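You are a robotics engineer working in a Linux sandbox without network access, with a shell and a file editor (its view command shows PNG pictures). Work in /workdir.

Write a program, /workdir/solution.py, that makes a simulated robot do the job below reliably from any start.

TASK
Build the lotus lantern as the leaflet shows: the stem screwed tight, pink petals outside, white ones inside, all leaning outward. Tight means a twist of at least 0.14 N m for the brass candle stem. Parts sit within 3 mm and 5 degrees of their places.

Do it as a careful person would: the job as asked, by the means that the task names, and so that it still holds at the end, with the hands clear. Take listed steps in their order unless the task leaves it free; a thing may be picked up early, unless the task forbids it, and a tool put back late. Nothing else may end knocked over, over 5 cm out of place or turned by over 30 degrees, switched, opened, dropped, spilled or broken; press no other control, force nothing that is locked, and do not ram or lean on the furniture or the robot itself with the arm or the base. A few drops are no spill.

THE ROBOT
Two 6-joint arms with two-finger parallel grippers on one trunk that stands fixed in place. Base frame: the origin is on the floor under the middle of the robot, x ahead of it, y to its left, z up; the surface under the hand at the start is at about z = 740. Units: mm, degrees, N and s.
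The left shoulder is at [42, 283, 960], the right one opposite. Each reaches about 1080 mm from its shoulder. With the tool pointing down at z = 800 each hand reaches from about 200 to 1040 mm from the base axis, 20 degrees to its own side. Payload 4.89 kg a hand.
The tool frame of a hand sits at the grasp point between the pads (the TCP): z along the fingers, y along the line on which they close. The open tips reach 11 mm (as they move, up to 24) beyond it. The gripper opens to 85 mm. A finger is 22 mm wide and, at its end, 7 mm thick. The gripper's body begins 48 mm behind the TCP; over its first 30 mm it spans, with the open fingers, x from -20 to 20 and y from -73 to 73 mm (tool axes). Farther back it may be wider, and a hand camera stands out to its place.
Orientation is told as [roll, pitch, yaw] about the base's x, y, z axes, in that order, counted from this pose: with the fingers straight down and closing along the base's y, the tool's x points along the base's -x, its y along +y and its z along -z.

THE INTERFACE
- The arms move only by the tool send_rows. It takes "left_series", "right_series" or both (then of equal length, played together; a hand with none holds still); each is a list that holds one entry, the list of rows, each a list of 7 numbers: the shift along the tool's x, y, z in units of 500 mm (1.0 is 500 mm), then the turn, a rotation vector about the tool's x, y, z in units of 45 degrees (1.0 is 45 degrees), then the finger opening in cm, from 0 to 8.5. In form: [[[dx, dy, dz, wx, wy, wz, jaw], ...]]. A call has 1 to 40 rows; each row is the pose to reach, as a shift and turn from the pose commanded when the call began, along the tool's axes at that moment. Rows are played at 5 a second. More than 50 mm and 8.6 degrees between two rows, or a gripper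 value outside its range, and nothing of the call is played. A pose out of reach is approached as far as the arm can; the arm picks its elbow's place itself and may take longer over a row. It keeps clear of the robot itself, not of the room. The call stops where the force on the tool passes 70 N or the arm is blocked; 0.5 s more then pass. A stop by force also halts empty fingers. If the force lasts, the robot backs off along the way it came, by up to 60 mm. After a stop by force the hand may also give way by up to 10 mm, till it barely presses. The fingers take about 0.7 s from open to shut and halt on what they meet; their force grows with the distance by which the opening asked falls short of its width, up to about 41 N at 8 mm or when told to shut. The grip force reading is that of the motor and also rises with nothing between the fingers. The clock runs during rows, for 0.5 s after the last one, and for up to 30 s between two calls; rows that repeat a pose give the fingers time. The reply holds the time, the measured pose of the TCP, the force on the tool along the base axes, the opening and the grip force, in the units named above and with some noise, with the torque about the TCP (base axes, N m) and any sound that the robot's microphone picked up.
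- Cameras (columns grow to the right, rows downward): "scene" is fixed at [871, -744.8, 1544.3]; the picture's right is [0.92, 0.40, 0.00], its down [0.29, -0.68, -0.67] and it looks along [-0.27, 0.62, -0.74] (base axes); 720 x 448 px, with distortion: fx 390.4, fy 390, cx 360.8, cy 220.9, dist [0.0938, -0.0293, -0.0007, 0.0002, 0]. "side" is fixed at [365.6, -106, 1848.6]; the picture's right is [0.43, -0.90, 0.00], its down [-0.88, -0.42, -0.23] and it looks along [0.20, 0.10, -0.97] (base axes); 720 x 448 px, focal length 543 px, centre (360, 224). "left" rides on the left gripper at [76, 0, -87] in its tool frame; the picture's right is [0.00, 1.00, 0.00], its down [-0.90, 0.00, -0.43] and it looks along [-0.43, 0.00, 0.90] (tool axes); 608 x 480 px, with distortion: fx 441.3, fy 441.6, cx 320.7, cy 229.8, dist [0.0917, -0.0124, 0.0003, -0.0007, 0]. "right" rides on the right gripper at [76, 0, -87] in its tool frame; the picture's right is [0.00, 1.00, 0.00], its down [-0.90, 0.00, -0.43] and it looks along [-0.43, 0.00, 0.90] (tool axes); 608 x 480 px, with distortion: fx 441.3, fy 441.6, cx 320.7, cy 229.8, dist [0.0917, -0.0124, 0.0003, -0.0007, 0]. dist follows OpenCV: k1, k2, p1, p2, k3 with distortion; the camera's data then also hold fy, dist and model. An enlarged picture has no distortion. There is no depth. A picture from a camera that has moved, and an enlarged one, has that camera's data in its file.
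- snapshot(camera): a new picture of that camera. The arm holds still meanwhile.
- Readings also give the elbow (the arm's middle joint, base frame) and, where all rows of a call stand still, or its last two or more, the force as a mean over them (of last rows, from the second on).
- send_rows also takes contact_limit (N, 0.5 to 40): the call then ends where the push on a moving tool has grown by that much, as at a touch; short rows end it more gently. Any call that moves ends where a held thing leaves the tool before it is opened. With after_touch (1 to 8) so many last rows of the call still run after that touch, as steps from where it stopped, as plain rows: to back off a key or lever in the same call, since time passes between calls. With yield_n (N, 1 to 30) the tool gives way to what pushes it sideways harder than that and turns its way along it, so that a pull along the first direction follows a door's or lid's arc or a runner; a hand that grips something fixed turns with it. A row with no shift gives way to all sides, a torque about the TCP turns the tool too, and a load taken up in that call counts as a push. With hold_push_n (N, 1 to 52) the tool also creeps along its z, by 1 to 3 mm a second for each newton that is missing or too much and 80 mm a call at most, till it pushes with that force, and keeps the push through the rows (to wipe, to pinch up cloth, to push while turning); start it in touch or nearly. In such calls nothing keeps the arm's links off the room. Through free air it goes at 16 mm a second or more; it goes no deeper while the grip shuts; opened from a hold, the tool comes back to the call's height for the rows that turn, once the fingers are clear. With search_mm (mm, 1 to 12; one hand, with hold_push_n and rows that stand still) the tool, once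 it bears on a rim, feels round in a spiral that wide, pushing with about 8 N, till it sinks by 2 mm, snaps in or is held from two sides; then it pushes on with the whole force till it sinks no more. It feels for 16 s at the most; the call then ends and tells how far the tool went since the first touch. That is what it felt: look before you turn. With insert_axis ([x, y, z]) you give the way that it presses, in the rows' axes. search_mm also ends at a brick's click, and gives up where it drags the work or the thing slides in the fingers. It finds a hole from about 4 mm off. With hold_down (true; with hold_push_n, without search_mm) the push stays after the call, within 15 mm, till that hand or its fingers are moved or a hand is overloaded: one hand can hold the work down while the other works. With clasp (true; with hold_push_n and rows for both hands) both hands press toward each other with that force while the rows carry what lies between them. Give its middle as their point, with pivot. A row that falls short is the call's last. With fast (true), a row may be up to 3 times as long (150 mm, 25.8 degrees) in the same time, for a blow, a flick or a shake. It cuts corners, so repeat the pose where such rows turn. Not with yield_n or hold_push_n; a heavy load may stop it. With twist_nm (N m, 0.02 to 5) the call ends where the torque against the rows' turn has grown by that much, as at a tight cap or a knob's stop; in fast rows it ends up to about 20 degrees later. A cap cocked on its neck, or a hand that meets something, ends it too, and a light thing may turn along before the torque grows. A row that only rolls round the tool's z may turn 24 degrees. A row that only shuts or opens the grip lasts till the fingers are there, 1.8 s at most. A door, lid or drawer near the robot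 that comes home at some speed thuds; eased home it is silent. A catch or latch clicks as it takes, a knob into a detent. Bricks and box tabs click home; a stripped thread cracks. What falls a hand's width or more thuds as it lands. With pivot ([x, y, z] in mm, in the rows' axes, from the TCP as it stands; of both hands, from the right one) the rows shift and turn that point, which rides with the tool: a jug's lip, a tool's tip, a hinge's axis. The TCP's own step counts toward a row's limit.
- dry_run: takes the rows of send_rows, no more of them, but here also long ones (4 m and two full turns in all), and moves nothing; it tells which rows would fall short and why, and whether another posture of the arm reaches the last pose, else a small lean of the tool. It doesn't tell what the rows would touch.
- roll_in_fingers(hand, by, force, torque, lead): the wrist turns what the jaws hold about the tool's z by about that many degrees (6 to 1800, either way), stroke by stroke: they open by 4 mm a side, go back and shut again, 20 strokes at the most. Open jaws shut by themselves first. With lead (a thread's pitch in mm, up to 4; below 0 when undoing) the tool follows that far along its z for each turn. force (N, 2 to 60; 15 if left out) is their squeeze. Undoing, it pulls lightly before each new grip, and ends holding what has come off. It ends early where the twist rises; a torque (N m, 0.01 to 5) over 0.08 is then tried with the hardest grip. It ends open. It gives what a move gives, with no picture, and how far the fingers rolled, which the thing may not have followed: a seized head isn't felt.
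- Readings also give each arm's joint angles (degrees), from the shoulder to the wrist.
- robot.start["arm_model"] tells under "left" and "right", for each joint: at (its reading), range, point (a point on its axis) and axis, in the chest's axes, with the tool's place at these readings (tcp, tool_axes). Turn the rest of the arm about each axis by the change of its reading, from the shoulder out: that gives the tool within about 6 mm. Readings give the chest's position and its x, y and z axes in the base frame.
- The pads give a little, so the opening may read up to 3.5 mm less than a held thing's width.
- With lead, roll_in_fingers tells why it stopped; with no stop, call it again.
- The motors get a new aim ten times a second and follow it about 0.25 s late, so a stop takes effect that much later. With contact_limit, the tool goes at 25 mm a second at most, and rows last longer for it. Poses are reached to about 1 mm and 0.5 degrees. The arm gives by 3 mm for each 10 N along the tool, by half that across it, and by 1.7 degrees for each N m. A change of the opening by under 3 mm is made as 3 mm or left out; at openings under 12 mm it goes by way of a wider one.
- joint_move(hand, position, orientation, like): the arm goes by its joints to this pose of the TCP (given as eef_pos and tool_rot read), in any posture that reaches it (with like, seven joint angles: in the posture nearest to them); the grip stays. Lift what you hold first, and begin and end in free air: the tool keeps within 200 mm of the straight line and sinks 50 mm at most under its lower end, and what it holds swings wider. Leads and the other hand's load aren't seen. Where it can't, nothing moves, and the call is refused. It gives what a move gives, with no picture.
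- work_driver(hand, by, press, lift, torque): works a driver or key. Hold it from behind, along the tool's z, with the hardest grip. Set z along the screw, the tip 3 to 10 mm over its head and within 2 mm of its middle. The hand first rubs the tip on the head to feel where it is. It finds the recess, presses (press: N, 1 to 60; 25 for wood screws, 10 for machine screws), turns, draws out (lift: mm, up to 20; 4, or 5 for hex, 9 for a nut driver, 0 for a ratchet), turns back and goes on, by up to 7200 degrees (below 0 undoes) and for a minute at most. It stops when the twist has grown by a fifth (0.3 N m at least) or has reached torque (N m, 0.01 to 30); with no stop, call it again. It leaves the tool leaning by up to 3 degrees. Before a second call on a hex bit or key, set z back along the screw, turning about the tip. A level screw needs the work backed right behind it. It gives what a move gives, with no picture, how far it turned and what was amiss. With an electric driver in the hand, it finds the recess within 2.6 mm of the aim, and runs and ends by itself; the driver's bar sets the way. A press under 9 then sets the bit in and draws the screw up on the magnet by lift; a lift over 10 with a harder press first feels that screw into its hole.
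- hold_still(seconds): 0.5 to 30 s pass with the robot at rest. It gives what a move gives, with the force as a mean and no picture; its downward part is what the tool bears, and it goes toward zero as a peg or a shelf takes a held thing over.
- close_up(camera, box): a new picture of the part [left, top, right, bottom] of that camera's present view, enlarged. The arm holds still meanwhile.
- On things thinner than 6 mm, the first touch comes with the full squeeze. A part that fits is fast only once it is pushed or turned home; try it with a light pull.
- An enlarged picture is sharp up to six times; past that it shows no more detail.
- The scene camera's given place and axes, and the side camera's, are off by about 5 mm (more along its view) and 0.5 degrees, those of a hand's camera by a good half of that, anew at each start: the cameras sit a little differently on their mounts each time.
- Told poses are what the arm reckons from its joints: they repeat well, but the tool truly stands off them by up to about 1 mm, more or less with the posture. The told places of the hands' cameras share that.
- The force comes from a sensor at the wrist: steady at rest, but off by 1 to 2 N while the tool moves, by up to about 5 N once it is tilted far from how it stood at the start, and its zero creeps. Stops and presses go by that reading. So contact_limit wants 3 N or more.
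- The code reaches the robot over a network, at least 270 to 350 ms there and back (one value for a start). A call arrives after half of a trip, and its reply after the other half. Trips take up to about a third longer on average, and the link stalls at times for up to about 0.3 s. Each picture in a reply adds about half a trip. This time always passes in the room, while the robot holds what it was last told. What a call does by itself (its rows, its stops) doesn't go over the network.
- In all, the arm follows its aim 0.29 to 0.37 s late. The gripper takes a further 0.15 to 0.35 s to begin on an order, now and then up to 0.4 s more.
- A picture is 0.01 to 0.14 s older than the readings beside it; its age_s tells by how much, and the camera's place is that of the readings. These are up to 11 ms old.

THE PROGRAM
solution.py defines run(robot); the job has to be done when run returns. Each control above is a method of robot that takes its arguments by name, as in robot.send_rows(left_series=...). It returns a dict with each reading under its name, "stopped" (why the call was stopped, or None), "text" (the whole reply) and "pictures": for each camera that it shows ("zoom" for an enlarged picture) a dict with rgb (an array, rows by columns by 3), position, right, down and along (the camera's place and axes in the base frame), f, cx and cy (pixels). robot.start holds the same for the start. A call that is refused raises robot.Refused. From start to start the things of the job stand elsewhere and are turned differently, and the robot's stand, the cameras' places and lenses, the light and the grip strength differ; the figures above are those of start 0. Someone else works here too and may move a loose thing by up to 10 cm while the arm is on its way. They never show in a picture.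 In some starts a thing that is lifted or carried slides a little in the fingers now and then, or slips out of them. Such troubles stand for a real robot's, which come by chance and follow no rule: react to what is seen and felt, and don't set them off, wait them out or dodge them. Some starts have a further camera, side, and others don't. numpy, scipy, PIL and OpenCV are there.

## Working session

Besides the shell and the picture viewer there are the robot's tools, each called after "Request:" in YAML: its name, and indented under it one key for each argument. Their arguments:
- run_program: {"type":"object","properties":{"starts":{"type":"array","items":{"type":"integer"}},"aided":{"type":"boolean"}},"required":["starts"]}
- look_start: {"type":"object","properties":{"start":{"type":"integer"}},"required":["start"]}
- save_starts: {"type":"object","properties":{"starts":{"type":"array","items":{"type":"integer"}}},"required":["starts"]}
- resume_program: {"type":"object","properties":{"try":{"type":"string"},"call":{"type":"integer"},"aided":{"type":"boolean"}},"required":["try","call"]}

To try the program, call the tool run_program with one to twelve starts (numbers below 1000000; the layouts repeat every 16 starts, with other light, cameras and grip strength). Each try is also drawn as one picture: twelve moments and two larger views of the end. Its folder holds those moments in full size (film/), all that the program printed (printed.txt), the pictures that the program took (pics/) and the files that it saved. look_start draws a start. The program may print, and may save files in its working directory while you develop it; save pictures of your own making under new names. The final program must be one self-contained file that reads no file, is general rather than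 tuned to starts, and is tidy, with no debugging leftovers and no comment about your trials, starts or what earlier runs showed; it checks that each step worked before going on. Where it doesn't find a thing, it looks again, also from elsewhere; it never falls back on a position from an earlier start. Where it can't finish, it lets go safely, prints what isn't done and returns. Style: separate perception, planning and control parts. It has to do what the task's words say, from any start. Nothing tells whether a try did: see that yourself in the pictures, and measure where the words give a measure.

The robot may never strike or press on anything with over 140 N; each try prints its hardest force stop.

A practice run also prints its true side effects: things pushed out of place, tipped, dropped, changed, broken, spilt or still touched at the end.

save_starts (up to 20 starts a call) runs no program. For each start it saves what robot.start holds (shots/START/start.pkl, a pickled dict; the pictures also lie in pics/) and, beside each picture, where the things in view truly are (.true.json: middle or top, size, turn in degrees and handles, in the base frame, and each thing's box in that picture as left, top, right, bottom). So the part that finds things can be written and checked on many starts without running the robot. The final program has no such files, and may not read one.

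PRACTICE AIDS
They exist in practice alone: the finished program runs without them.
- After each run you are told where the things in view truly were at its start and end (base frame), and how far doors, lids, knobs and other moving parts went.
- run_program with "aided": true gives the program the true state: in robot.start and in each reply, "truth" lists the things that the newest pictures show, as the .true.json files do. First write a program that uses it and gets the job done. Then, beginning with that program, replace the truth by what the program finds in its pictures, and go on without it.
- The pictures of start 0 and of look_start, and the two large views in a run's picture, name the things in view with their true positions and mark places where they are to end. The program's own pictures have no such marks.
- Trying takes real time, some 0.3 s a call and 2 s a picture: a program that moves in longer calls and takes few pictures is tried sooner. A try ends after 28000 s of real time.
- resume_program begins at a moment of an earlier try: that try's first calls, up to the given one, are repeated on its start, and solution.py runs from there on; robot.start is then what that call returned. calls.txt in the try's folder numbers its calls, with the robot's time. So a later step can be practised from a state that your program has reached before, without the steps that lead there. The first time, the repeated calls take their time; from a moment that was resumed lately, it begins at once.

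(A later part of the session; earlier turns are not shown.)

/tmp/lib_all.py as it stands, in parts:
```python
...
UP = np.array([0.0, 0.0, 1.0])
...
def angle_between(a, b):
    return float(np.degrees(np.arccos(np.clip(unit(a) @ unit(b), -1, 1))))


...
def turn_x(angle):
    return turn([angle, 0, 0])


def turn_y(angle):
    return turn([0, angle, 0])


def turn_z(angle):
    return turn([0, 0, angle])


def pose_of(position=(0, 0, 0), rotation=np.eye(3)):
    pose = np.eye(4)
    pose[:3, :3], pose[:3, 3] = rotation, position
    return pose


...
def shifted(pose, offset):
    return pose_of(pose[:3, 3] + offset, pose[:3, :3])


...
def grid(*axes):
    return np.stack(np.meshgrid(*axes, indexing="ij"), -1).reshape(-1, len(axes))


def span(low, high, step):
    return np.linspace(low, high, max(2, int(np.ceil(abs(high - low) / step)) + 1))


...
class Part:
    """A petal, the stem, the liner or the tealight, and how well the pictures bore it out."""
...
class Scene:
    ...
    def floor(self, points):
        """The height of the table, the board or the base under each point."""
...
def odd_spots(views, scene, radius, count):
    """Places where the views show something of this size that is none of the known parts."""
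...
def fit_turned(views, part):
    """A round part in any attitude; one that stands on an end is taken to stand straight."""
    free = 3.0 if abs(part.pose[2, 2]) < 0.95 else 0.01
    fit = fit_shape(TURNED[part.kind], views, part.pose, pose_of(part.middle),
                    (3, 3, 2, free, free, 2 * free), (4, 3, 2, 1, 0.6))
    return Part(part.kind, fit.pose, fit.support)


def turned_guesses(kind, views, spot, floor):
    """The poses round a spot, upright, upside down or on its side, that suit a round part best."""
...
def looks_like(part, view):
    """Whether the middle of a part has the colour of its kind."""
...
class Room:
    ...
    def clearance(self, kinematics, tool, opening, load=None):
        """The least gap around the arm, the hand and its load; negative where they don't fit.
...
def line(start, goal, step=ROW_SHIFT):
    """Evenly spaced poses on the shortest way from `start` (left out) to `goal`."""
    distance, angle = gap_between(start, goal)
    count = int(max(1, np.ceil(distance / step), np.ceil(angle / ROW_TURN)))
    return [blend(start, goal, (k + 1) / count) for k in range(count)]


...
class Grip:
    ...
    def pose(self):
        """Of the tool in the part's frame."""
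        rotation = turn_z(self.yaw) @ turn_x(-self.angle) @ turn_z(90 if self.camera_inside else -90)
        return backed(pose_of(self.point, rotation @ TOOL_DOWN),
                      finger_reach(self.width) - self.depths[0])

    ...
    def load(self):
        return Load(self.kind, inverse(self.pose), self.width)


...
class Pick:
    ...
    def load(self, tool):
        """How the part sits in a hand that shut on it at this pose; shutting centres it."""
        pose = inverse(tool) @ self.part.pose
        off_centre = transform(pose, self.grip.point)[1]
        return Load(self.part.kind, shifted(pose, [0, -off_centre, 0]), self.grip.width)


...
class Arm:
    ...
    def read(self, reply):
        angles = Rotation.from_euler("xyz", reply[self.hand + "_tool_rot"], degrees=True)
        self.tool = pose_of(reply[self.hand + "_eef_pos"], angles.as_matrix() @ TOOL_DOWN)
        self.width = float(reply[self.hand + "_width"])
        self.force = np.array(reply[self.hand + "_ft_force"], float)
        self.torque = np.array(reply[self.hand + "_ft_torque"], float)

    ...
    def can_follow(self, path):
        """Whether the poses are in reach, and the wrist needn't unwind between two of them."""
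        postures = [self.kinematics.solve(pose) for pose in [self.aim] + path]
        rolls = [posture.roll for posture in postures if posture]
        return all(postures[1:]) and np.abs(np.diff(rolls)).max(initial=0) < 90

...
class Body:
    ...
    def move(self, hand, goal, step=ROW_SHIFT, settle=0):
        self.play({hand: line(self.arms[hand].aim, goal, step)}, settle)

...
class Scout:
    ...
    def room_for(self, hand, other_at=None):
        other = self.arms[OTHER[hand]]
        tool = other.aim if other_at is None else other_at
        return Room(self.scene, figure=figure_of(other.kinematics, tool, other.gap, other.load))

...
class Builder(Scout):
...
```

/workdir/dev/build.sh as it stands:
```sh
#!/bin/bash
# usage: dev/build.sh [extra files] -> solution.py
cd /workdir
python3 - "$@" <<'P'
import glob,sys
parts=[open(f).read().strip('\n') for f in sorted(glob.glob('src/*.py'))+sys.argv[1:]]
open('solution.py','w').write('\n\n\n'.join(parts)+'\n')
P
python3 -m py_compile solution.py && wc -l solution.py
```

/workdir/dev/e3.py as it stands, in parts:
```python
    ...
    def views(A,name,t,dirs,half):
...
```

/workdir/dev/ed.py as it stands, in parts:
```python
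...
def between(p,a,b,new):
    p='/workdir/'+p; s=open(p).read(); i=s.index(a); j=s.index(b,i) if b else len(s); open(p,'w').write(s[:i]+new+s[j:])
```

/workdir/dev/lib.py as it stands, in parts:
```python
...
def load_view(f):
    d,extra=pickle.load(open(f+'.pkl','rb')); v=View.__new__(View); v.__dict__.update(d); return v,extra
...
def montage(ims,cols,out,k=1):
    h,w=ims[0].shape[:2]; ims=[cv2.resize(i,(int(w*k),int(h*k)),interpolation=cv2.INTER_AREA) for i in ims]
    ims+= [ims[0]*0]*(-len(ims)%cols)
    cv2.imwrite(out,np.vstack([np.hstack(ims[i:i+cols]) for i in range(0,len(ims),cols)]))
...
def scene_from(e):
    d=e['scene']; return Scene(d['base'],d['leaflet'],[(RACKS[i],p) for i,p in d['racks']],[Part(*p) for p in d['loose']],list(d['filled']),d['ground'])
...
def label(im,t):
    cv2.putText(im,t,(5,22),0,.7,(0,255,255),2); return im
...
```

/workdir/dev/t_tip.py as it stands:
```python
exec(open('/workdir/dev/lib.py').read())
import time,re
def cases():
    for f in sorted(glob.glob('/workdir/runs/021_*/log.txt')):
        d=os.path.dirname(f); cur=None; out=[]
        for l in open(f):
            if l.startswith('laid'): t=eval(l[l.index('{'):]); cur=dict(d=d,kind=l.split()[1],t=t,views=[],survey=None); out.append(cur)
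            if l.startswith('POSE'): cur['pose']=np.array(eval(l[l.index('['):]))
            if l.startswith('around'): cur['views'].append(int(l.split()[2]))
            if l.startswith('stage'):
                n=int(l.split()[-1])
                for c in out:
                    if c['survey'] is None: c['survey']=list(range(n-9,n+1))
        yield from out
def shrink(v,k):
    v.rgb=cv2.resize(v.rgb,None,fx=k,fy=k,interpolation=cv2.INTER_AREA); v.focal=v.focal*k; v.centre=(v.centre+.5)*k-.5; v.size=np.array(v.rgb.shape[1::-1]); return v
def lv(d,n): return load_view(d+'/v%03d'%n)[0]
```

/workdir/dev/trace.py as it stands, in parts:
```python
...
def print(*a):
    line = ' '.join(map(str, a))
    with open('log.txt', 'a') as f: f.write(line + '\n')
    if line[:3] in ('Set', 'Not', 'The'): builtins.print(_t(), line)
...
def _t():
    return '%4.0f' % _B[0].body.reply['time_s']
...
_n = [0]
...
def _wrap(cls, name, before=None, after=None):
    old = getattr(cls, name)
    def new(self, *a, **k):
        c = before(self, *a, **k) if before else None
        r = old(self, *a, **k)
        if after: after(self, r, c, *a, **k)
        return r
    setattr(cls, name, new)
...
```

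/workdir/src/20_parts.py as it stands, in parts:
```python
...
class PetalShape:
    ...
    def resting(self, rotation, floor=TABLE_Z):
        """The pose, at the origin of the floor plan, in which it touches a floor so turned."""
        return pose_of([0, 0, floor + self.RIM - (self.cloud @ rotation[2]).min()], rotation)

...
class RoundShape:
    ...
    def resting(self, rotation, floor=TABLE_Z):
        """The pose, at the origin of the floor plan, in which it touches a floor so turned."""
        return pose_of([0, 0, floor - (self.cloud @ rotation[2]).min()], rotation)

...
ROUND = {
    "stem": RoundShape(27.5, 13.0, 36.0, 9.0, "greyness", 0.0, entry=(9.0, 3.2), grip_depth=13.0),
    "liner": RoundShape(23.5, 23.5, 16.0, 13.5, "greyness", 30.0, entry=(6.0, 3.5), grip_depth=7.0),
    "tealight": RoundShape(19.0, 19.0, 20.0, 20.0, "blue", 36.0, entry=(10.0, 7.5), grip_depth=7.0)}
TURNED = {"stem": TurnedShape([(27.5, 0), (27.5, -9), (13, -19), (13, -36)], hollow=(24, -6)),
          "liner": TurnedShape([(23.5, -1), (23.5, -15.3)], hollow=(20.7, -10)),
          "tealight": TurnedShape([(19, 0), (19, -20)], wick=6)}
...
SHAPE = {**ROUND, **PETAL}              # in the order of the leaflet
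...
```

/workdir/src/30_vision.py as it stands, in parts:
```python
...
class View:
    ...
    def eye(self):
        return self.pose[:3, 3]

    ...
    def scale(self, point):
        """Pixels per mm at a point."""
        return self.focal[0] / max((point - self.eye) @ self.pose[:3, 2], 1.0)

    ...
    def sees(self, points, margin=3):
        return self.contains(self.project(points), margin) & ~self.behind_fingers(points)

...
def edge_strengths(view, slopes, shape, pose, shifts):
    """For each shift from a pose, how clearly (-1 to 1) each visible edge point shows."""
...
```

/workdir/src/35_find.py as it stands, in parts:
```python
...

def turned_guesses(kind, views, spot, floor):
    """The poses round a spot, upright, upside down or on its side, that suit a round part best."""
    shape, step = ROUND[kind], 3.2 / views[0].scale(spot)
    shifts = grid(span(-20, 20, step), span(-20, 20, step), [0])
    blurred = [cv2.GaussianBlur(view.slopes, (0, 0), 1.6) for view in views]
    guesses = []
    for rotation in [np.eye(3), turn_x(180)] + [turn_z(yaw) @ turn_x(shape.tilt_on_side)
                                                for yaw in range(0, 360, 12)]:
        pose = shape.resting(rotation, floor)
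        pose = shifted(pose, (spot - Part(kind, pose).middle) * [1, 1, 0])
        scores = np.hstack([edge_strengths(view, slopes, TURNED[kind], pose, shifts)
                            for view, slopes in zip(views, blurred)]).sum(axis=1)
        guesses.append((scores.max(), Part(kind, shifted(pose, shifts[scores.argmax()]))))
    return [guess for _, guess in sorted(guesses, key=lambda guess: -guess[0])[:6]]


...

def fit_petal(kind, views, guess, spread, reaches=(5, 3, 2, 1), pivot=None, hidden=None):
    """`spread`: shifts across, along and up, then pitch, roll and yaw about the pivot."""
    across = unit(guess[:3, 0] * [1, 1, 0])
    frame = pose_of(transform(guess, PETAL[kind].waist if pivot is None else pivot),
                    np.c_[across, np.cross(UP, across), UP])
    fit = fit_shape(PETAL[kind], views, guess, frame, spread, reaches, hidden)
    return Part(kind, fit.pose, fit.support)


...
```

```bash
cd /workdir && cat src/50_body.py dev/trace.py dev/t_mock.py dev/y1.py; nproc
```

```text
# ======================================================================================
# Control: moving the arms and taking pictures
# ======================================================================================

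ROWS_PER_CALL = 40
TOUCH = 4.0                             # N
WIDTH_TOLERANCE = 2.5
DELICATE = ("liner", "tealight")        # held with about half the force


class Setback(Exception):
    """A step went wrong in a way that a new look and a new try may mend."""


class Arm:
    """What is known of one arm: where it is told to be, where it is, and what it feels."""

    def __init__(self, hand, start):
        self.hand = hand
        self.kinematics = Kinematics(hand, start["arm_model"][hand],
                                     np.array(start["chest position"], float))
        self.mount = CAMERA_MOUNT
        self.read(start)
        self.aim = self.tool
        self.opening = min(self.width, WIDE_OPEN)
        self.load = None

    def read(self, reply):
        angles = Rotation.from_euler("xyz", reply[self.hand + "_tool_rot"], degrees=True)
        self.tool = pose_of(reply[self.hand + "_eef_pos"], angles.as_matrix() @ TOOL_DOWN)
        self.width = float(reply[self.hand + "_width"])
        self.force = np.array(reply[self.hand + "_ft_force"], float)
        self.torque = np.array(reply[self.hand + "_ft_torque"], float)

    @property
    def gap(self):
        """How far apart the fingers stand."""
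        return self.load.width if self.load else self.opening

    @property
    def held(self):
        """The pose of the part in the hand."""
        return self.tool @ self.load.pose

    def can_follow(self, path):
        """Whether the poses are in reach, and the wrist needn't unwind between two of them."""
        postures = [self.kinematics.solve(pose) for pose in [self.aim] + path]
        rolls = [posture.roll for posture in postures if posture]
        return all(postures[1:]) and np.abs(np.diff(rolls)).max(initial=0) < 90

    def row(self, pose):
        step = inverse(self.aim) @ pose
        return [*map(float, step[:3, 3] / 500), *map(float, turn_vector(step[:3, :3]) / 45),
                float(np.clip(self.opening, 0, WIDE_OPEN)) / 10]


class Body:
    """The robot's controls in terms of poses."""

    def __init__(self, robot):
        self.robot = robot
        self.arms = {hand: Arm(hand, robot.start) for hand in HANDS}
        self.reply = robot.start

    def take_in(self, reply):
        self.reply = reply
        for arm in self.arms.values():
            arm.read(reply)

    def play(self, paths, settle=0, **options):
        """Lead the hands along their paths together.

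        With options that ask for a stop, it tells whether one came; other stops are setbacks."""
        if not all(self.arms[hand].can_follow(path) for hand, path in paths.items()):
            raise Setback("a pose is out of reach")
        length = max(map(len, paths.values())) + settle
        rest = {self.arms[hand]: path + path[-1:] * (length - len(path))
                for hand, path in paths.items()}
        while any(rest.values()):
            count = min(self.rows_that_fit(arm, path) for arm, path in rest.items())
            series = {arm.hand + "_series": [[arm.row(pose) for pose in path[:count]]]
                      for arm, path in rest.items()}
            self.take_in(self.robot.send_rows(**series, **options))
            stopped = self.reply["stopped"]
            short = any(np.any(np.array(gap_between(arm.tool, path[count - 1])) > [10, 5])
                        for arm, path in rest.items())
            for arm, path in rest.items():
                arm.aim = arm.tool if stopped or short else path[count - 1]
                del path[:count]
            self.check_loads()
            if stopped and options:
                return True
            if stopped or short:
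                raise Setback(stopped or "an arm fell short of its aim")
        return False

    def check_loads(self):
        for arm in self.arms.values():
            if arm.load and abs(arm.width - arm.load.width) > WIDTH_TOLERANCE:
                kind, arm.load = arm.load.kind, None
                raise Setback(f"the {NAMES[kind]} left the {arm.hand} hand")

    @staticmethod
    def rows_that_fit(arm, path):
        """How many of these poses one call can take; a row can't turn by more than half a turn."""
        fits = [gap_between(arm.aim, pose)[1] < 172 for pose in path[:ROWS_PER_CALL]]
        return (fits + [False]).index(False)

    def move(self, hand, goal, step=ROW_SHIFT, settle=0):
        self.play({hand: line(self.arms[hand].aim, goal, step)}, settle)

    def line_up(self, hand, goal, tolerance):
        """Move to the goal, and mend what the readings show to be missing."""
        arm = self.arms[hand]
        self.move(hand, goal, step=15, settle=1)
        for _ in range(3):
            arm.aim = arm.tool
            if np.linalg.norm(np.cross((goal - arm.tool)[:3, 3], UP)) < tolerance:
                break
            self.move(hand, goal, settle=1)

    def feel_way(self, hand, goal, gentle=8.0, force=TOUCH):
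        """Move slowly to the goal, the last mm more so.  Tells whether a touch ended it."""
        start = self.arms[hand].aim
        distance = gap_between(start, goal)[0]
        if distance < gentle + 2:
            path = line(start, goal, 1.5)
        else:
            knee = blend(start, goal, 1 - gentle / distance)
            path = line(start, knee, 4.0) + line(knee, goal, 1.5)
        return self.play({hand: path}, contact_limit=force)

    def set_fingers(self, hand, opening):
        arm = self.arms[hand]
        arm.opening = opening
        self.move(hand, arm.aim)

    def grasp(self, hand, load):
        """Shut on a part, and check by the width that it is between the fingers."""
        arm = self.arms[hand]
        self.set_fingers(hand, load.width - 4 if load.kind in DELICATE else 0)
        if abs(arm.width - load.width) > WIDTH_TOLERANCE:
            raise Setback(f"the fingers shut to {arm.width:.0f} mm on the {NAMES[load.kind]}")
        arm.load = replace(load, width=arm.width)

    def release(self, hand, play=RELEASE_PLAY):
        arm = self.arms[hand]
        arm.load = None
        self.set_fingers(hand, min(arm.width + play, WIDE_OPEN))

    def roll(self, hand, **options):
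        """Turn a screwed part stroke by stroke.  Tells whether it stopped by itself."""
        arm = self.arms[hand]
        arm.load = None
        self.take_in(self.robot.roll_in_fingers(hand=hand, force=20, **options))
        arm.aim, arm.opening = arm.tool, arm.width
        return bool(self.reply["stopped"])

    def look(self, hand, points=None):
        """A picture from a hand's camera; given points, an enlarged one that holds them all."""
        arm = self.arms[hand]
        if points is None:
            picture = self.robot.snapshot(camera=hand)["pictures"][hand]
        else:
            picture = self.robot.close_up(camera=hand,
                                          box=self.frame_for(hand, points))["pictures"]["zoom"]
        axes = Rotation.from_matrix(np.c_[picture["right"], picture["down"], picture["along"]])
        tool = pose_of(arm.tool[:3, 3], axes.as_matrix() @ CAMERA_MOUNT[:3, :3].T)
        return View(picture, hand, tool, min(arm.width + 1, WIDE_OPEN), arm.mount)

    def frame_for(self, hand, points):
        arm = self.arms[hand]
        whole = View(self.robot.start["pictures"][hand], hand, arm.tool, arm.width, arm.mount)
        pixels = np.clip(whole.project(points), 0, whole.size)
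        low, high = pixels.min(axis=0), pixels.max(axis=0)
        size = whole.size * np.clip(np.max((high - low) / whole.size), 0.2, 1.0)
        corner = np.clip((low + high - size) / 2, 0, whole.size - size)
        return [int(v) for v in np.r_[corner, corner + size]]
import pickle, time
np.set_printoptions(precision=1, suppress=True, linewidth=200)
import builtins
def print(*a):
    line = ' '.join(map(str, a))
    with open('log.txt', 'a') as f: f.write(line + '\n')
    if line[:3] in ('Set', 'Not', 'The'): builtins.print(_t(), line)
_B = []
def _t():
    return '%4.0f' % _B[0].body.reply['time_s']
def _rpy(p): return Rotation.from_matrix(p[:3, :3]).as_euler('xyz', degrees=True)
def _d(a, b):
    d = inverse(a) @ b
    return '%s %s' % (d[:3, 3], _rpy(d))
_KEEP = ('rgb', 'hand', 'tool', 'opening', 'pose', 'focal', 'centre', 'distortion', 'size')
_n = [0]
def _scene(sc):
    return None if sc is None else dict(base=sc.base, leaflet=sc.leaflet, racks=[(RACKS.index(s), p) for s, p in sc.racks], loose=[(p.kind, p.pose, p.support) for p in sc.loose], filled=list(sc.filled), ground=sc.ground)
def _wrap(cls, name, before=None, after=None):
    old = getattr(cls, name)
    def new(self, *a, **k):
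        c = before(self, *a, **k) if before else None
        r = old(self, *a, **k)
        if after: after(self, r, c, *a, **k)
        return r
    setattr(cls, name, new)
def _wrapf(name, after):
    old = globals()[name]
    def new(*a, **k):
        r = old(*a, **k); after(r, *a, **k); return r
    globals()[name] = new
def _look(self, v, c, hand, points=None):
    _n[0] += 1; v.n = _n[0]
    d = {k: v.__dict__[k] for k in _KEEP}
    arms = {h: (a.tool, a.width, a.mount, a.load and (a.load.kind, a.load.pose, a.load.width)) for h, a in self.arms.items()}
    pickle.dump((d, dict(scene=_scene(_B[0].scene), arms=arms, t=self.reply['time_s'])), open('v%03d.pkl' % _n[0], 'wb'))
_wrap(Body, 'look', after=_look)
_wrap(Builder, '__init__', after=lambda self, r, c, robot: _B.append(self))
def _job(self, job):
    p = job.pick; g = p.grip
    print(_t(), 'JOB', p.part.kind, p.part.middle.round(), '%.2f' % p.part.support, p.hand, g.style, g.angle, 'in' if g.camera_inside else 'out', 'c%.0f' % p.cost, '->', job.place, '' if job.nudge is None else 'NUDGE%s' % job.nudge,
          job.second_grip and (job.second_grip.angle, job.second_grip.camera_inside, job.meeting[:3, 3].round()), 'cpu %.0f' % time.process_time())
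_wrap(Builder, 'do', before=_job)
_wrap(Scout, 'survey', after=lambda self, r, c: print(_t(), 'SURVEY v%d' % _n[0], 'base', self.scene.base[:2, 3], '%.1f' % azimuth(self.scene.base[:3, 0]), 'leaflet', self.scene.leaflet is not None, 'racks', len(self.scene.racks), ' '.join('%s%.2f' % (p.kind[0], p.support) for p in self.scene.loose)))
_wrapf('refit_loose', lambda r, v, sc, p: print(_t(), '  loose v%d' % v.n, r and ('%.2f' % r.support, _d(pose_of(p.middle, p.pose[:3, :3]), pose_of(r.middle, r.pose[:3, :3])))))
_wrap(Builder, 'see_load', before=lambda self, hand, **k: Part(self.arms[hand].load.kind, self.arms[hand].held),
      after=lambda self, r, p, hand, **k: print(_t(), '  held v%d %.2f' % (_n[0], r.support), _d(pose_of(p.middle, p.pose[:3, :3]), pose_of(r.middle, r.pose[:3, :3]))))
_wrapf('refit_base', lambda r, vs, *a, **k: print(_t(), '  base v%d %.2f %.0f' % (_n[0], r.support, r.evidence), r.values[[0, 1, 5]]))
_wrapf('fit_rings', lambda r, vs, p, *a, **k: print(_t(), '  rings v%d %.2f' % (_n[0], r.support), _d(p.pose, r.pose)) if len(a) > 1 else None)
_wrapf('fit_seated', lambda r, vs, sc, place: print(_t(), '  seated v%d' % _n[0], place, '%.2f' % r.support, _d(sc.seat(place, 0), r.pose)))
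_wrap(Body, 'grasp', after=lambda self, r, c, hand, load: print(_t(), '  grasp', hand, self.arms[hand].width, self.reply[hand + '_grip_force']))
_wrap(Body, 'roll', after=lambda self, r, c, hand, **k: print(_t(), '  roll', self.reply.get('fingers rolled'), self.reply['stopped'], self.arms[hand].tool[:3, 3], self.reply[hand + '_joint angles'][6]))
_wrap(Builder, 'reach_for', after=lambda self, r, c, pick: print(_t(), '  reach', (inverse(pick.tool) @ self.arms[pick.hand].tool)[:3, 3], 'tips %.1f' % tip_height(self.scene, self.arms[pick.hand].tool, pick.grip.width)))
_M = [None]
def _into(self, hand, mouth, *a, **k): _M[0] = mouth
_wrap(Builder, 'feel_into', before=_into, after=lambda *a, **k: _M.__setitem__(0, None))
def _fw0(self, hand, *a, **k):
    arm = self.arms[hand]
    return (inverse(_M[0]) @ arm.held)[:3, 3] if _M[0] is not None and arm.load else arm.tool
def _fw(self, r, c, hand, goal, **k):
    arm = self.arms[hand]
    if c.shape == (3,): print(_t(), '  press', c, '->', (inverse(_M[0]) @ arm.held)[:3, 3], r, arm.force)
    elif r: print(_t(), '  touch', (inverse(goal) @ arm.tool)[:3, 3], arm.force)
_wrap(Body, 'feel_way', before=_fw0, after=_fw)
def _in(self, r, c, reply):
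    s = reply.get('stopped'); extra = [l for l in reply['text'].split('\n') if 'sound' in l.lower() or 'heard' in l.lower()]
    if (s and 'as much as was asked' not in s) or extra: print(_t(), '  !!', s, extra)
_wrap(Body, 'take_in', after=_in)
_wrap(Builder, 'lay_down', after=lambda self, r, c, hand: print(_t(), '  laid', self.scene.loose[-1].middle))
MOST_SETBACKS = 4
"""Runs the Builder with perfect perception and no physics on real or re-scattered layouts."""
exec(open('/workdir/dev/lib.py').read())
import time
class Refused(Exception): pass
class FakeRobot:
    Refused=Refused
    def __init__(s,n): s.start=pickle.load(open('/workdir/shots/%d/start.pkl'%n,'rb'))
def play(self,paths,settle=0,**o):
    if not all(self.arms[h].can_follow(p) for h,p in paths.items()): raise Setback('a pose is out of reach')
    for h,p in paths.items(): self.arms[h].aim=self.arms[h].tool=p[-1]; self.rows=getattr(self,'rows',0)+len(p)
    return False
def grasp(self,hand,load): a=self.arms[hand]; a.load=load; a.width=load.width; a.opening=0
def release(self,hand,play=RELEASE_PLAY): a=self.arms[hand]; a.load=None; a.opening=a.width=min(a.width+play,85)
Body.play=play; Body.grasp=grasp; Body.release=release; Body.look=lambda *a,**k:None
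fit_rings=lambda vs,p,*a:p
class Mock(Builder):
    def survey(self):
        for h,a in self.arms.items(): a.aim=a.tool=parkings(h)[0]; a.opening=a.width=85
        self.scene=self.truth; self.scene.loose=[Part(p.kind,p.pose,p.support) for p in self.scene.loose]; self.outdated=False
    def look_at(self,hand,part): return part
    def see_load(self,hand,**k): a=self.arms[hand]; return Part(a.load.kind,a.held)
    def see_base(self,*a,**k): pass
    def check_place(self,*a): pass
    def screw_stem(self,hand): pass
    def feel_into(self,hand,mouth,depth,*a,**k):
        arm=self.arms[hand]; self.body.move(hand,arm.load.tool_for(shifted(mouth,-(depth+2)*UP))); return True
    def push(self,pick,angle):
        Builder.push(self,pick,angle); self.scene.loose.remove(pick.part); self.scene.loose.append(Part(pick.part.kind,nudged(pick.part.pose,pick.part,angle)))
    def do(self,job):
        p=job.pick; s='%s:%s%s%d(%.0f)'%(p.part.kind[0],p.hand[0].upper(),p.grip.style[:2],p.grip.angle,p.cost)
        if job.nudge is not None: s+='SWING%s%s'%(job.nudge,p.part.middle[:2].round())
        elif job.place is None: s+='ASIDE'
        self.log.append(s); Builder.do(self,job)
review_places=lambda *a:None
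def scatter(n,seed):
    rng=np.random.default_rng(seed); sc=scene_of(n)
    old=list(sc.loose); sc.loose=[p for p in old if p.kind in ROUND or not abs(wrap(pitch_of(p.pose)-PETAL[p.kind].rests[0]))<5]
    for kind in PETAL:
        shape,rack=max(sc.racks,key=lambda r:r[1][1,3]*(1 if kind=='pink' else -1))
        while sum(p.kind==kind for p in sc.loose)<6:
            pose=shifted(PETAL[kind].resting(turn_z(rng.uniform(0,360))@turn_x(PETAL[kind].rests[0])),[*(rack[:2,3]+rng.uniform(-230,230,2)),0])
            p=Part(kind,pose); room=Room(sc)
            if sc.inset(p.middle)>-5 and room.distance_to(p.cloud)>0 and transform(inverse(sc.leaflet),p.cloud)[:,0].max()<-25: sc.loose.append(p)
    sc.outline_ground(); return sc
def trial(n,seed):
    b=Mock(FakeRobot(n)); b.truth=scatter(n,seed) if seed else scene_of(n); b.log=[]; t0=time.process_time()
    global print
    old=print; print=lambda *a:b.log.append('<<'+' '.join(map(str,a))+'>>')
    try: ok=b.build()
    finally: print=old
    odd=[l for l in b.log if 'SWING' in l or '<<' in l]
    print(n,seed,'OK' if ok else 'FAILED','%.0fs'%(time.process_time()-t0),'jobs',len([l for l in b.log if '<<' not in l]),'rows',b.body.rows,' '.join(odd if ok and not VERBOSE else b.log),
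          '' if ok else [(p.kind,p.middle.round()) for p in b.scene.loose],flush=True)
    d=b.scene; pickle.dump(dict(scene=dict(base=d.base,leaflet=d.leaflet,racks=[(RACKS.index(s),p) for s,p in d.racks],loose=[(p.kind,p.pose,p.support) for p in d.loose],filled=d.filled,ground=d.ground)),open('/tmp/end_%d_%d.pkl'%(n,seed),'wb'))
MOST_SETBACKS=3
VERBOSE=bool(os.environ.get('V'))
if __name__=='__main__':
    for a in sys.argv[1:]:
        n,seed=map(int,(a+':0').split(':')[:2]); trial(n,seed)
# data: tip the round parts over, picture them
_src_rest = Planner.resting_place
_max = max
def _truth(b, kind):
    for h in HANDS:
        r = b.body.robot.snapshot(camera=h)
        for t in r.get('truth', []):
            if kind in t['name']: return t
def _tip(b, part, grips):
    global max
    pick = b.planner.picks(b.scene, Room(b.scene), part, grips)[0]
    hand = pick.hand
    b.park(OTHER[hand]); b.travel(hand, backed(pick.tool, LOOK_BACK), WIDE_OPEN)
    b.body.look(hand, surroundings(part)); print('pre', part.kind, _n[0])
    b.arms[hand].opening = pick.grip.opening
    b.body.line_up(hand, backed(pick.tool, 36), tolerance=1.0); b.reach_for(pick); b.take(pick)
    def mx(*a, **k):
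        if len(a) == 1 and isinstance(a[0], list) and len(a[0]) == 49 and 'key' in k: return min(*a, **k)
        return _max(*a, **k)
    max = mx
    b.lay_down(hand)
    max = _max
    p = b.scene.loose[-1]
    t = _truth(b, part.kind); print('laid', part.kind, p.pose[:3, 3], p.pose[:3, 2], t)
    if t:
        az = azimuth(p.pose[:3, 2]); R = turn_z(az + 90) @ turn_x(t['tilt'])
        b.scene.loose[-1] = p = Part(p.kind, pose_of(np.array(t['centre']) + R[:, 2] * SHAPE[p.kind].height / 2, R))
    print('POSE', part.kind, p.pose.round(3).tolist())
    for bearing in (0, 60, -60, 120, -120):
        try:
            b.travel(hand, camera_tool(p.cloud.mean(0), bearing, 48, 230), WIDE_OPEN)
            b.body.look(hand, p.cloud.mean(0) + box_corners([-35] * 3, [35] * 3)); print('around', part.kind, _n[0])
        except Setback as s: print('skip', s)
    b.park(hand)
def run(robot):
    b = Builder(robot); b.survey()
    for stage in (0, 1):
        for kind in ROUND:
            part = [p for p in b.scene.loose if p.kind == kind][0]
            pitch = angle_between(part.pose[:3, 2], UP)
            grips = ([Grip(kind, 'flank', l, False, (40 - l) / 3, y) for l in (-40, -32, -24) for y in range(0, 360, 45)] if 0 else
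                     [Grip(kind, 'flank', pitch + l, False, (40 - l) / 3, y) for l in (40, 32, 24, 12) for y in (range(0, 360, 45) if stage == 0 else [0])])
            try: _tip(b, part, grips)
            except (Setback, IndexError) as s:
                print('Setback', repr(s)); b.free_hands()
        b.look_over_table(); print('stage', stage, 'survey to', _n[0])
2
```

```bash
cd /workdir && cat > /tmp/b.py <<'E'
exec(open('/workdir/dev/t_tip.py').read())
def ctr(p): return p.pose[:3,3]-p.pose[:3,2]*SHAPE[p.kind].height/2
def show(p,c): return 'None' if p is None else '%.2f d%.0f a%.0f'%(p.support,np.linalg.norm(ctr(p)-c['t']['centre']),angle_between(p.pose[:3,2],c['pose'][:3,2]))
ims=[]
for c in cases():
    C=np.array(c['t']['centre']); t0=time.time(); kind=c['kind']
    vs=[lv(c['d'],n) for n in c['views']]; vs=[shrink(v,2.2/v.scale(C)) for v in vs][-4:]
    sc=scene_from(load_view(c['d']+'/v%03d'%c['views'][0])[1]); sc.loose=[p for p in sc.loose if p.kind!=c['kind']]
    spots=odd_spots(vs,sc,ROUND[kind].radius+3,3)
    print(c['d'][-8:],kind,c['t']['tilt'],len(vs),vs[0].size,[(s-C)[:2].round() for s in spots], [sc.floor(s)[0] for s in spots], C)
    for spot in spots[:1]+[C]:
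        out=[]
        for guess in turned_guesses(kind, vs, spot, sc.floor(spot)[0]):
            part=fit_turned(vs,guess)
            st=np.hstack([edge_strengths(view, view.slopes, TURNED[kind], part.pose,np.zeros((1, 3))) for view in vs])
            out.append('%s p%.0f %d'%(show(part,c),np.sum(st-.33)/len(vs),any(looks_like(part,v) for v in vs)))
        print('    ',' | '.join(out))
    ims.append(label(cv2.resize(vs[0].rgb[:,:,::-1],(300,237)),kind))
montage(ims,5,'/tmp/m.png')
E
OMP_NUM_THREADS=1 python3 /tmp/b.py
```

```text
1_start0 stem 62 4 [329 260] [array([77., 34.]), array([-59.,  64.]), array([-55., -38.])] [np.float64(740.0), np.float64(740.0), np.float64(740.0)] [419. -58. 760.]
     0.26 d72 a105 p-13 0 | 0.39 d123 a111 p2 1 | 0.40 d124 a102 p1 1 | 0.24 d69 a86 p-19 1 | 0.24 d71 a93 p-17 0 | 0.22 d96 a62 p-14 1
     0.80 d0 a22 p63 1 | 0.81 d0 a22 p63 1 | 0.46 d3 a38 p-7 1 | 0.47 d2 a7 p-5 1 | 0.46 d5 a46 p-10 1 | 0.48 d3 a4 p-21 1
1_start0 tealight 90 4 [330 260] [array([ 74., -61.]), array([ 6., 11.]), array([-76., -27.])] [np.float64(740.0), np.float64(740.0), np.float64(740.0)] [ 438. -151.  759.]
     0.67 d125 a163 p1 1 | 0.70 d125 a172 p0 1 | 0.00 d123 a150 p-1 1 | 0.35 d107 a176 p-1 1 | 0.30 d112 a90 p-1 1 | 0.26 d95 a36 p-3 1
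     0.77 d1 a1 p20 1 | 0.77 d1 a1 p20 1 | 0.68 d1 a179 p16 1 | 0.68 d1 a179 p16 1 | 0.36 d4 a69 p-5 1 | 0.45 d5 a80 p-6 1
1_start0 stem 180 4 [319 252] [array([55., 51.]), array([-73., -27.]), array([ 11., -19.])] [np.float64(740.0), np.float64(740.0), np.float64(740.0)] [445. -73. 758.]
     0.20 d94 a120 p-9 1 | 0.24 d77 a180 p-14 1 | 0.25 d73 a119 p-14 1 | 0.21 d90 a116 p-17 0 | 0.23 d80 a118 p-14 0 | 0.19 d65 a119 p-15 1
     0.83 d1 a0 p54 1 | 0.33 d4 a118 p-16 1 | 0.34 d4 a117 p-21 1 | 0.35 d6 a119 p-24 1 | 0.34 d5 a118 p-19 1 | 0.35 d5 a116 p-20 1
_start22 liner 87 4 [328 259] [array([ 3., -2.]), array([113., -28.]), array([19., 90.])] [np.float64(740.0), np.float64(740.0), np.float64(740.0)] [365.  -4. 764.]
     0.70 d1 a0 p35 1 | 0.69 d1 a0 p35 1 | 0.62 d1 a179 p33 1 | 0.63 d1 a179 p33 1 | 0.29 d16 a87 p-19 1 | 0.32 d7 a21 p-8 1
     0.62 d1 a179 p33 1 | 0.71 d1 a0 p34 1 | 0.69 d1 a0 p34 1 | 0.63 d1 a179 p33 1 | 0.28 d16 a87 p-19 1 | 0.33 d7 a159 p-10 1
_start22 tealight 90 4 [329 259] [array([-113.,   39.]), array([-113.,  -43.]), array([101., -47.])] [np.float64(740.0), np.float64(740.0), np.float64(740.0)] [415.  47. 759.]
     0.63 d135 a86 p1 1 | 0.57 d136 a80 p1 1 | 0.70 d136 a9 p-0 1 | 0.43 d128 a67 p0 1 | 0.60 d137 a30 p1 1 | 0.60 d138 a16 p2 1
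     0.76 d0 a1 p18 1 | 0.67 d0 a179 p16 1 | 0.77 d0 a1 p18 1 | 0.68 d0 a179 p16 1 | 0.36 d3 a69 p-6 1 | 0.39 d2 a67 p-9 1
1_start3 stem 62 4 [340 268] [array([106., -56.]), array([-70., -56.]), array([  -2., -126.])] [np.float64(740.0), np.float64(740.0), np.float64(740.0)] [466.  70. 760.]
     0.49 d120 a62 p1 0 | 0.61 d156 a119 p2 0 | 0.62 d156 a101 p2 0 | 0.65 d156 a105 p2 0 | 0.71 d155 a112 p3 0 | 0.61 d158 a91 p2 0
     0.86 d0 a8 p48 1 | 0.83 d0 a8 p47 1 | 0.50 d5 a21 p6 1 | 0.50 d4 a9 p7 1 | 0.54 d5 a29 p-2 1 | 0.48 d4 a19 p-3 1
1_start3 liner 0 3 [277 219] [array([-3., -2.]), array([-67.,  30.]), array([ -3., -36.])] [np.float64(740.0), np.float64(740.0), np.float64(740.0)] [819.  76. 748.]
     0.75 d1 a0 p59 1 | 0.83 d1 a180 p39 1 | 0.38 d21 a89 p-12 1 | 0.35 d22 a89 p-11 1 | 0.43 d21 a88 p-7 1 | 0.38 d17 a89 p-11 1
     0.75 d1 a0 p59 1 | 0.83 d1 a180 p39 1 | 0.39 d20 a89 p-12 1 | 0.36 d21 a89 p-11 1 | 0.41 d21 a88 p-8 1 | 0.36 d17 a91 p-11 1
1_start3 tealight 90 4 [328 259] [array([-68.,  61.]), array([40., 69.]), array([-72.,  29.])] [np.float64(740.0), np.float64(740.0), np.float64(740.0)] [792. 153. 759.]
     0.39 d99 a8 p1 1 | 0.57 d117 a7 p0 1 | 0.32 d101 a12 p0 1 | 0.33 d117 a25 p-0 1 | 0.38 d120 a24 p-0 1 | 0.27 d96 a90 p-4 1
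     0.71 d1 a2 p25 1 | 0.63 d1 a178 p21 1 | 0.71 d1 a2 p25 1 | 0.70 d1 a1 p24 1 | 0.63 d1 a178 p21 1 | 0.63 d1 a179 p21 1
1_start3 stem 180 4 [319 252] [array([ 2., -9.]), array([-74., -39.]), array([ 86., -33.])] [np.float64(740.0), np.float64(740.0), np.float64(740.0)] [470.  47. 758.]
     0.91 d1 a0 p57 1 | 0.21 d3 a116 p-22 1 | 0.25 d3 a116 p-22 1 | 0.26 d7 a119 p-25 1 | 0.23 d4 a117 p-20 1 | 0.29 d6 a118 p-25 1
     0.91 d1 a0 p57 1 | 0.23 d3 a116 p-21 1 | 0.26 d3 a116 p-20 1 | 0.25 d4 a116 p-21 1 | 0.25 d6 a119 p-25 1 | 0.29 d6 a119 p-24 1
1_start3 tealight 180 4 [331 262] [array([-73.,  39.]), array([ 29., -21.]), array([37., 69.])] [np.float64(740.0), np.float64(740.0), np.float64(740.0)] [793. 147. 750.]
     0.40 d93 a90 p0 1 | 0.46 d97 a91 p1 1 | 0.21 d59 a88 p-15 1 | 0.48 d92 a92 p-2 1 | 0.20 d57 a89 p-16 1 | 0.17 d57 a89 p-16 1
     0.54 d0 a180 p21 1 | 0.68 d0 a0 p26 1 | 0.27 d12 a92 p-5 1 | 0.26 d13 a92 p-6 1 | 0.25 d11 a92 p-8 1 | 0.26 d10 a91 p-10 1
```

```bash
cd /workdir && cat > /tmp/e.py <<'E'
exec(open('/workdir/dev/ed.py').read())
between('src/35_find.py','def turned_guesses(','def fit_petal(','''def turned_guesses(kind, views, scene):
    """The poses, upright, upside down or on its side, that suit a round part best."""
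    shape, guesses = ROUND[kind], []
    rotations = [np.eye(3), turn_x(180)] + [turn_z(yaw) @ turn_x(shape.tilt_on_side)
                                            for yaw in range(0, 360, 15)]
    blurred = [cv2.GaussianBlur(view.slopes, (0, 0), 1.6) for view in views]
    spots = scene.spots(40, -60)
    for spot in spots[np.mean([view.sees(spots + 20 * UP) for view in views], axis=0) > 0.7]:
        steps = span(-20, 20, 3.2 / views[0].scale(spot))
        square = grid(steps, steps, [0])
        floors = scene.floor(spot + square)
        for floor, rotation in itertools.product(set(floors), rotations):
            pose, shifts = shape.resting(rotation, floor), square[floors == floor]
            pose = shifted(pose, (spot - Part(kind, pose).middle) * [1, 1, 0])
            scores = np.hstack([edge_strengths(view, slopes, TURNED[kind], pose, shifts)
                                for view, slopes in zip(views, blurred)]).sum(axis=1)
            guesses.append((scores.max(), Part(kind, shifted(pose, shifts[scores.argmax()]))))
    return [guess for _, guess in sorted(guesses, key=lambda guess: -guess[0])[:16]]


def find_turned(kind, views, scene):
    """The stem, liner or tealight in close views from several sides, however it lies."""
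    best, most_proof = None, 10.0 * len(views)
    for guess in turned_guesses(kind, views, scene):
        part = fit_turned(views, guess)
        strengths = np.hstack([edge_strengths(view, view.slopes, TURNED[kind], part.pose,
                                              np.zeros((1, 3))) for view in views])
        proof = np.sum(strengths - 0.33)
        if proof > most_proof and any(looks_like(part, view) for view in views):
            best, most_proof = part, proof
    return best


''')
E
python3 /tmp/e.py && cat dev/ed.py && OMP_NUM_THREADS=1 python3 /tmp/a.py
```

```text
def sub(p,a,b,n=1):
    p='/workdir/'+p; s=open(p).read(); assert s.count(a)>=1,(p,a); open(p,'w').write(s.replace(a,b) if n==0 else s.replace(a,b,n))
def between(p,a,b,new):
    p='/workdir/'+p; s=open(p).read(); i=s.index(a); j=s.index(b,i) if b else len(s); open(p,'w').write(s[:i]+new+s[j:])
1_start0 stem 62 close: ['0.80 d0 a22', 'None', 'None'] 13.0s
     survey None [[409, 391, 20, 467], [56, 20, 409, 295]]
1_start0 tealight 90 close: ['None', 'None', '0.77 d1 a1'] 13.1s
     survey None [[6, 448, 301, 534], [6, 56, 301, 448]]
1_start0 stem 180 close: ['0.83 d1 a0', 'None', '0.72 d79 a90'] 12.1s
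_start22 liner 87 close: ['None', '0.70 d1 a0', 'None'] 12.0s
     survey None [[5, 292, 87, 455], [5, 56, 87, 175]]
_start22 tealight 90 close: ['None', 'None', '0.76 d0 a1'] 13.0s
     survey None [[8, 356, 129, 389], [8, 56, 129, 141]]
1_start3 stem 62 close: ['0.86 d0 a8', '0.72 d83 a62', 'None'] 13.8s
     survey None [[232, 340, 298, 12], [56, 12, 187, 298]]
1_start3 liner 0 close: ['None', '0.75 d1 a0', 'None'] 7.1s
     survey 0.78 d1 a0 [[487, 443, 308, 5], [56, 5, 182, 308]]
1_start3 tealight 90 close: ['None', 'None', '0.71 d1 a2'] 11.5s
     survey None [[3, 505, 370, 232], [3, 56, 232, 198]]
1_start3 stem 180 close: ['0.91 d1 a0', 'None', 'None'] 12.6s
     survey None [[209, 9, 318, 280], [56, 9, 209, 178]]
1_start3 tealight 180 close: ['None', '0.73 d76 a180', '0.69 d0 a0'] 12.8s
     survey 0.96 d1 a180 [[499, 239, 541, 379], [56, 239, 194, 379]]
78 [[6, 373, 200, 362], [6, 200, 373, 214]]
78 [[6, 194, 373, 362], [6, 194, 164, 240]]
False 0.43 [ 584.54 -293.23  752.22] [  90.68    2.35 -100.88] 1.7977283000946045
True 0.64 [ 569.83 -291.42  754.16] [-89.54  -0.55 -95.93] 7.045145273208618
True 0.36 [472.79 468.31 831.42] [-155.7   -27.52 -105.39] 7.045444488525391
True 0.76 [ 570.17 -291.78  752.73] [-89.91  -1.97 -95.41] 7.8297319412231445
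```

```bash
cd /workdir && ls /tmp/scene*.pkl | wc -l; sed -i 's/^    def look_at(self,hand,part): return part/    def look_at(self,hand,part): return part\n    def review(self): self.look_round(self.scene.base[:3, 3] + 30 * UP, 135, 340)/' dev/t_mock.py && (OMP_NUM_THREADS=1 timeout 560 python3 dev/t_mock.py 0 1 2 3 4 5 6 7 > /tmp/m1.txt 2>&1 & OMP_NUM_THREADS=1 timeout 560 python3 dev/t_mock.py 8 9 10 11 12 13 14 15 > /tmp/m2.txt 2>&1; wait); cat /tmp/m1.txt /tmp/m2.txt | cut -c1-400
```

```text
16
0 0 OK 25s jobs 16 rows 1729  
1 0 OK 19s jobs 15 rows 1552  
2 0 OK 19s jobs 16 rows 1668  
3 0 OK 22s jobs 16 rows 1631  
4 0 OK 23s jobs 18 rows 1737  
5 0 OK 24s jobs 16 rows 1645  
6 0 OK 23s jobs 16 rows 1640  
7 0 OK 27s jobs 20 rows 1988 p:Lti-47(8)SWING[-20.   0.][520. 459.] 
8 0 OK 28s jobs 17 rows 1727  
9 0 OK 22s jobs 17 rows 1660  
10 0 OK 19s jobs 15 rows 1666  
11 0 OK 17s jobs 16 rows 1559  
12 0 OK 19s jobs 15 rows 1657  
13 0 OK 21s jobs 16 rows 1656  
14 0 OK 30s jobs 17 rows 1806  
15 0 OK 29s jobs 18 rows 1968  
```

```bash
cd /workdir && cat > dev/z1.py <<'E'
# dev: injected drops to exercise the recovery
_lift = Builder.lift
_count = {}
_PLAN = {'stem': {1: 55}, 'liner': {1: 70}, 'tealight': {1: 60}, 'pink': {2: 0, 5: 35}, 'white': {2: 0, 5: 35}}
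def _drop(self, hand):
    _lift(self, hand)
    arm = self.arms[hand]; kind = arm.load.kind
    _count[kind] = _count.get(kind, 0) + 1
    tilt = _PLAN[kind].get(_count[kind])
    if tilt is None: return
    for s in (1, -1):
        goal = arm.aim @ pose_of(rotation=turn_y(s * tilt))
        if arm.can_follow(line(arm.aim, goal)) and self.room_for(hand).clearance(arm.kinematics, goal, arm.gap) > 3:
            self.body.move(hand, goal); break
    print(_t(), 'INJECT', kind, arm.tool[:3, 3])
    arm.opening = min(85, arm.width + 25)
    self.body.move(hand, arm.aim, settle=3)
Builder.lift = _drop
def _truth(self, r, c):
    for t in self.body.robot.snapshot(camera='scene').get('truth', []):
        if any(k in t['name'] for k in ROUND): print('      truth', t['name'], t['centre'], t.get('tilt'))
    for p in self.scene.loose:
        if p.kind in ROUND: print('      found', p.kind, p.pose[:3, 3] - p.pose[:3, 2] * SHAPE[p.kind].height / 2, '%.0f' % angle_between(p.pose[:3, 2], UP))
_wrap(Scout, 'survey', after=_truth)
_wrap(Scout, 'look_round', after=lambda self, r, c, spot, *a: print(_t(), '  round v%d' % _n[0], spot, len(r)))
E
dev/build.sh dev/trace.py dev/z1.py
```

```text
3020 solution.py
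```

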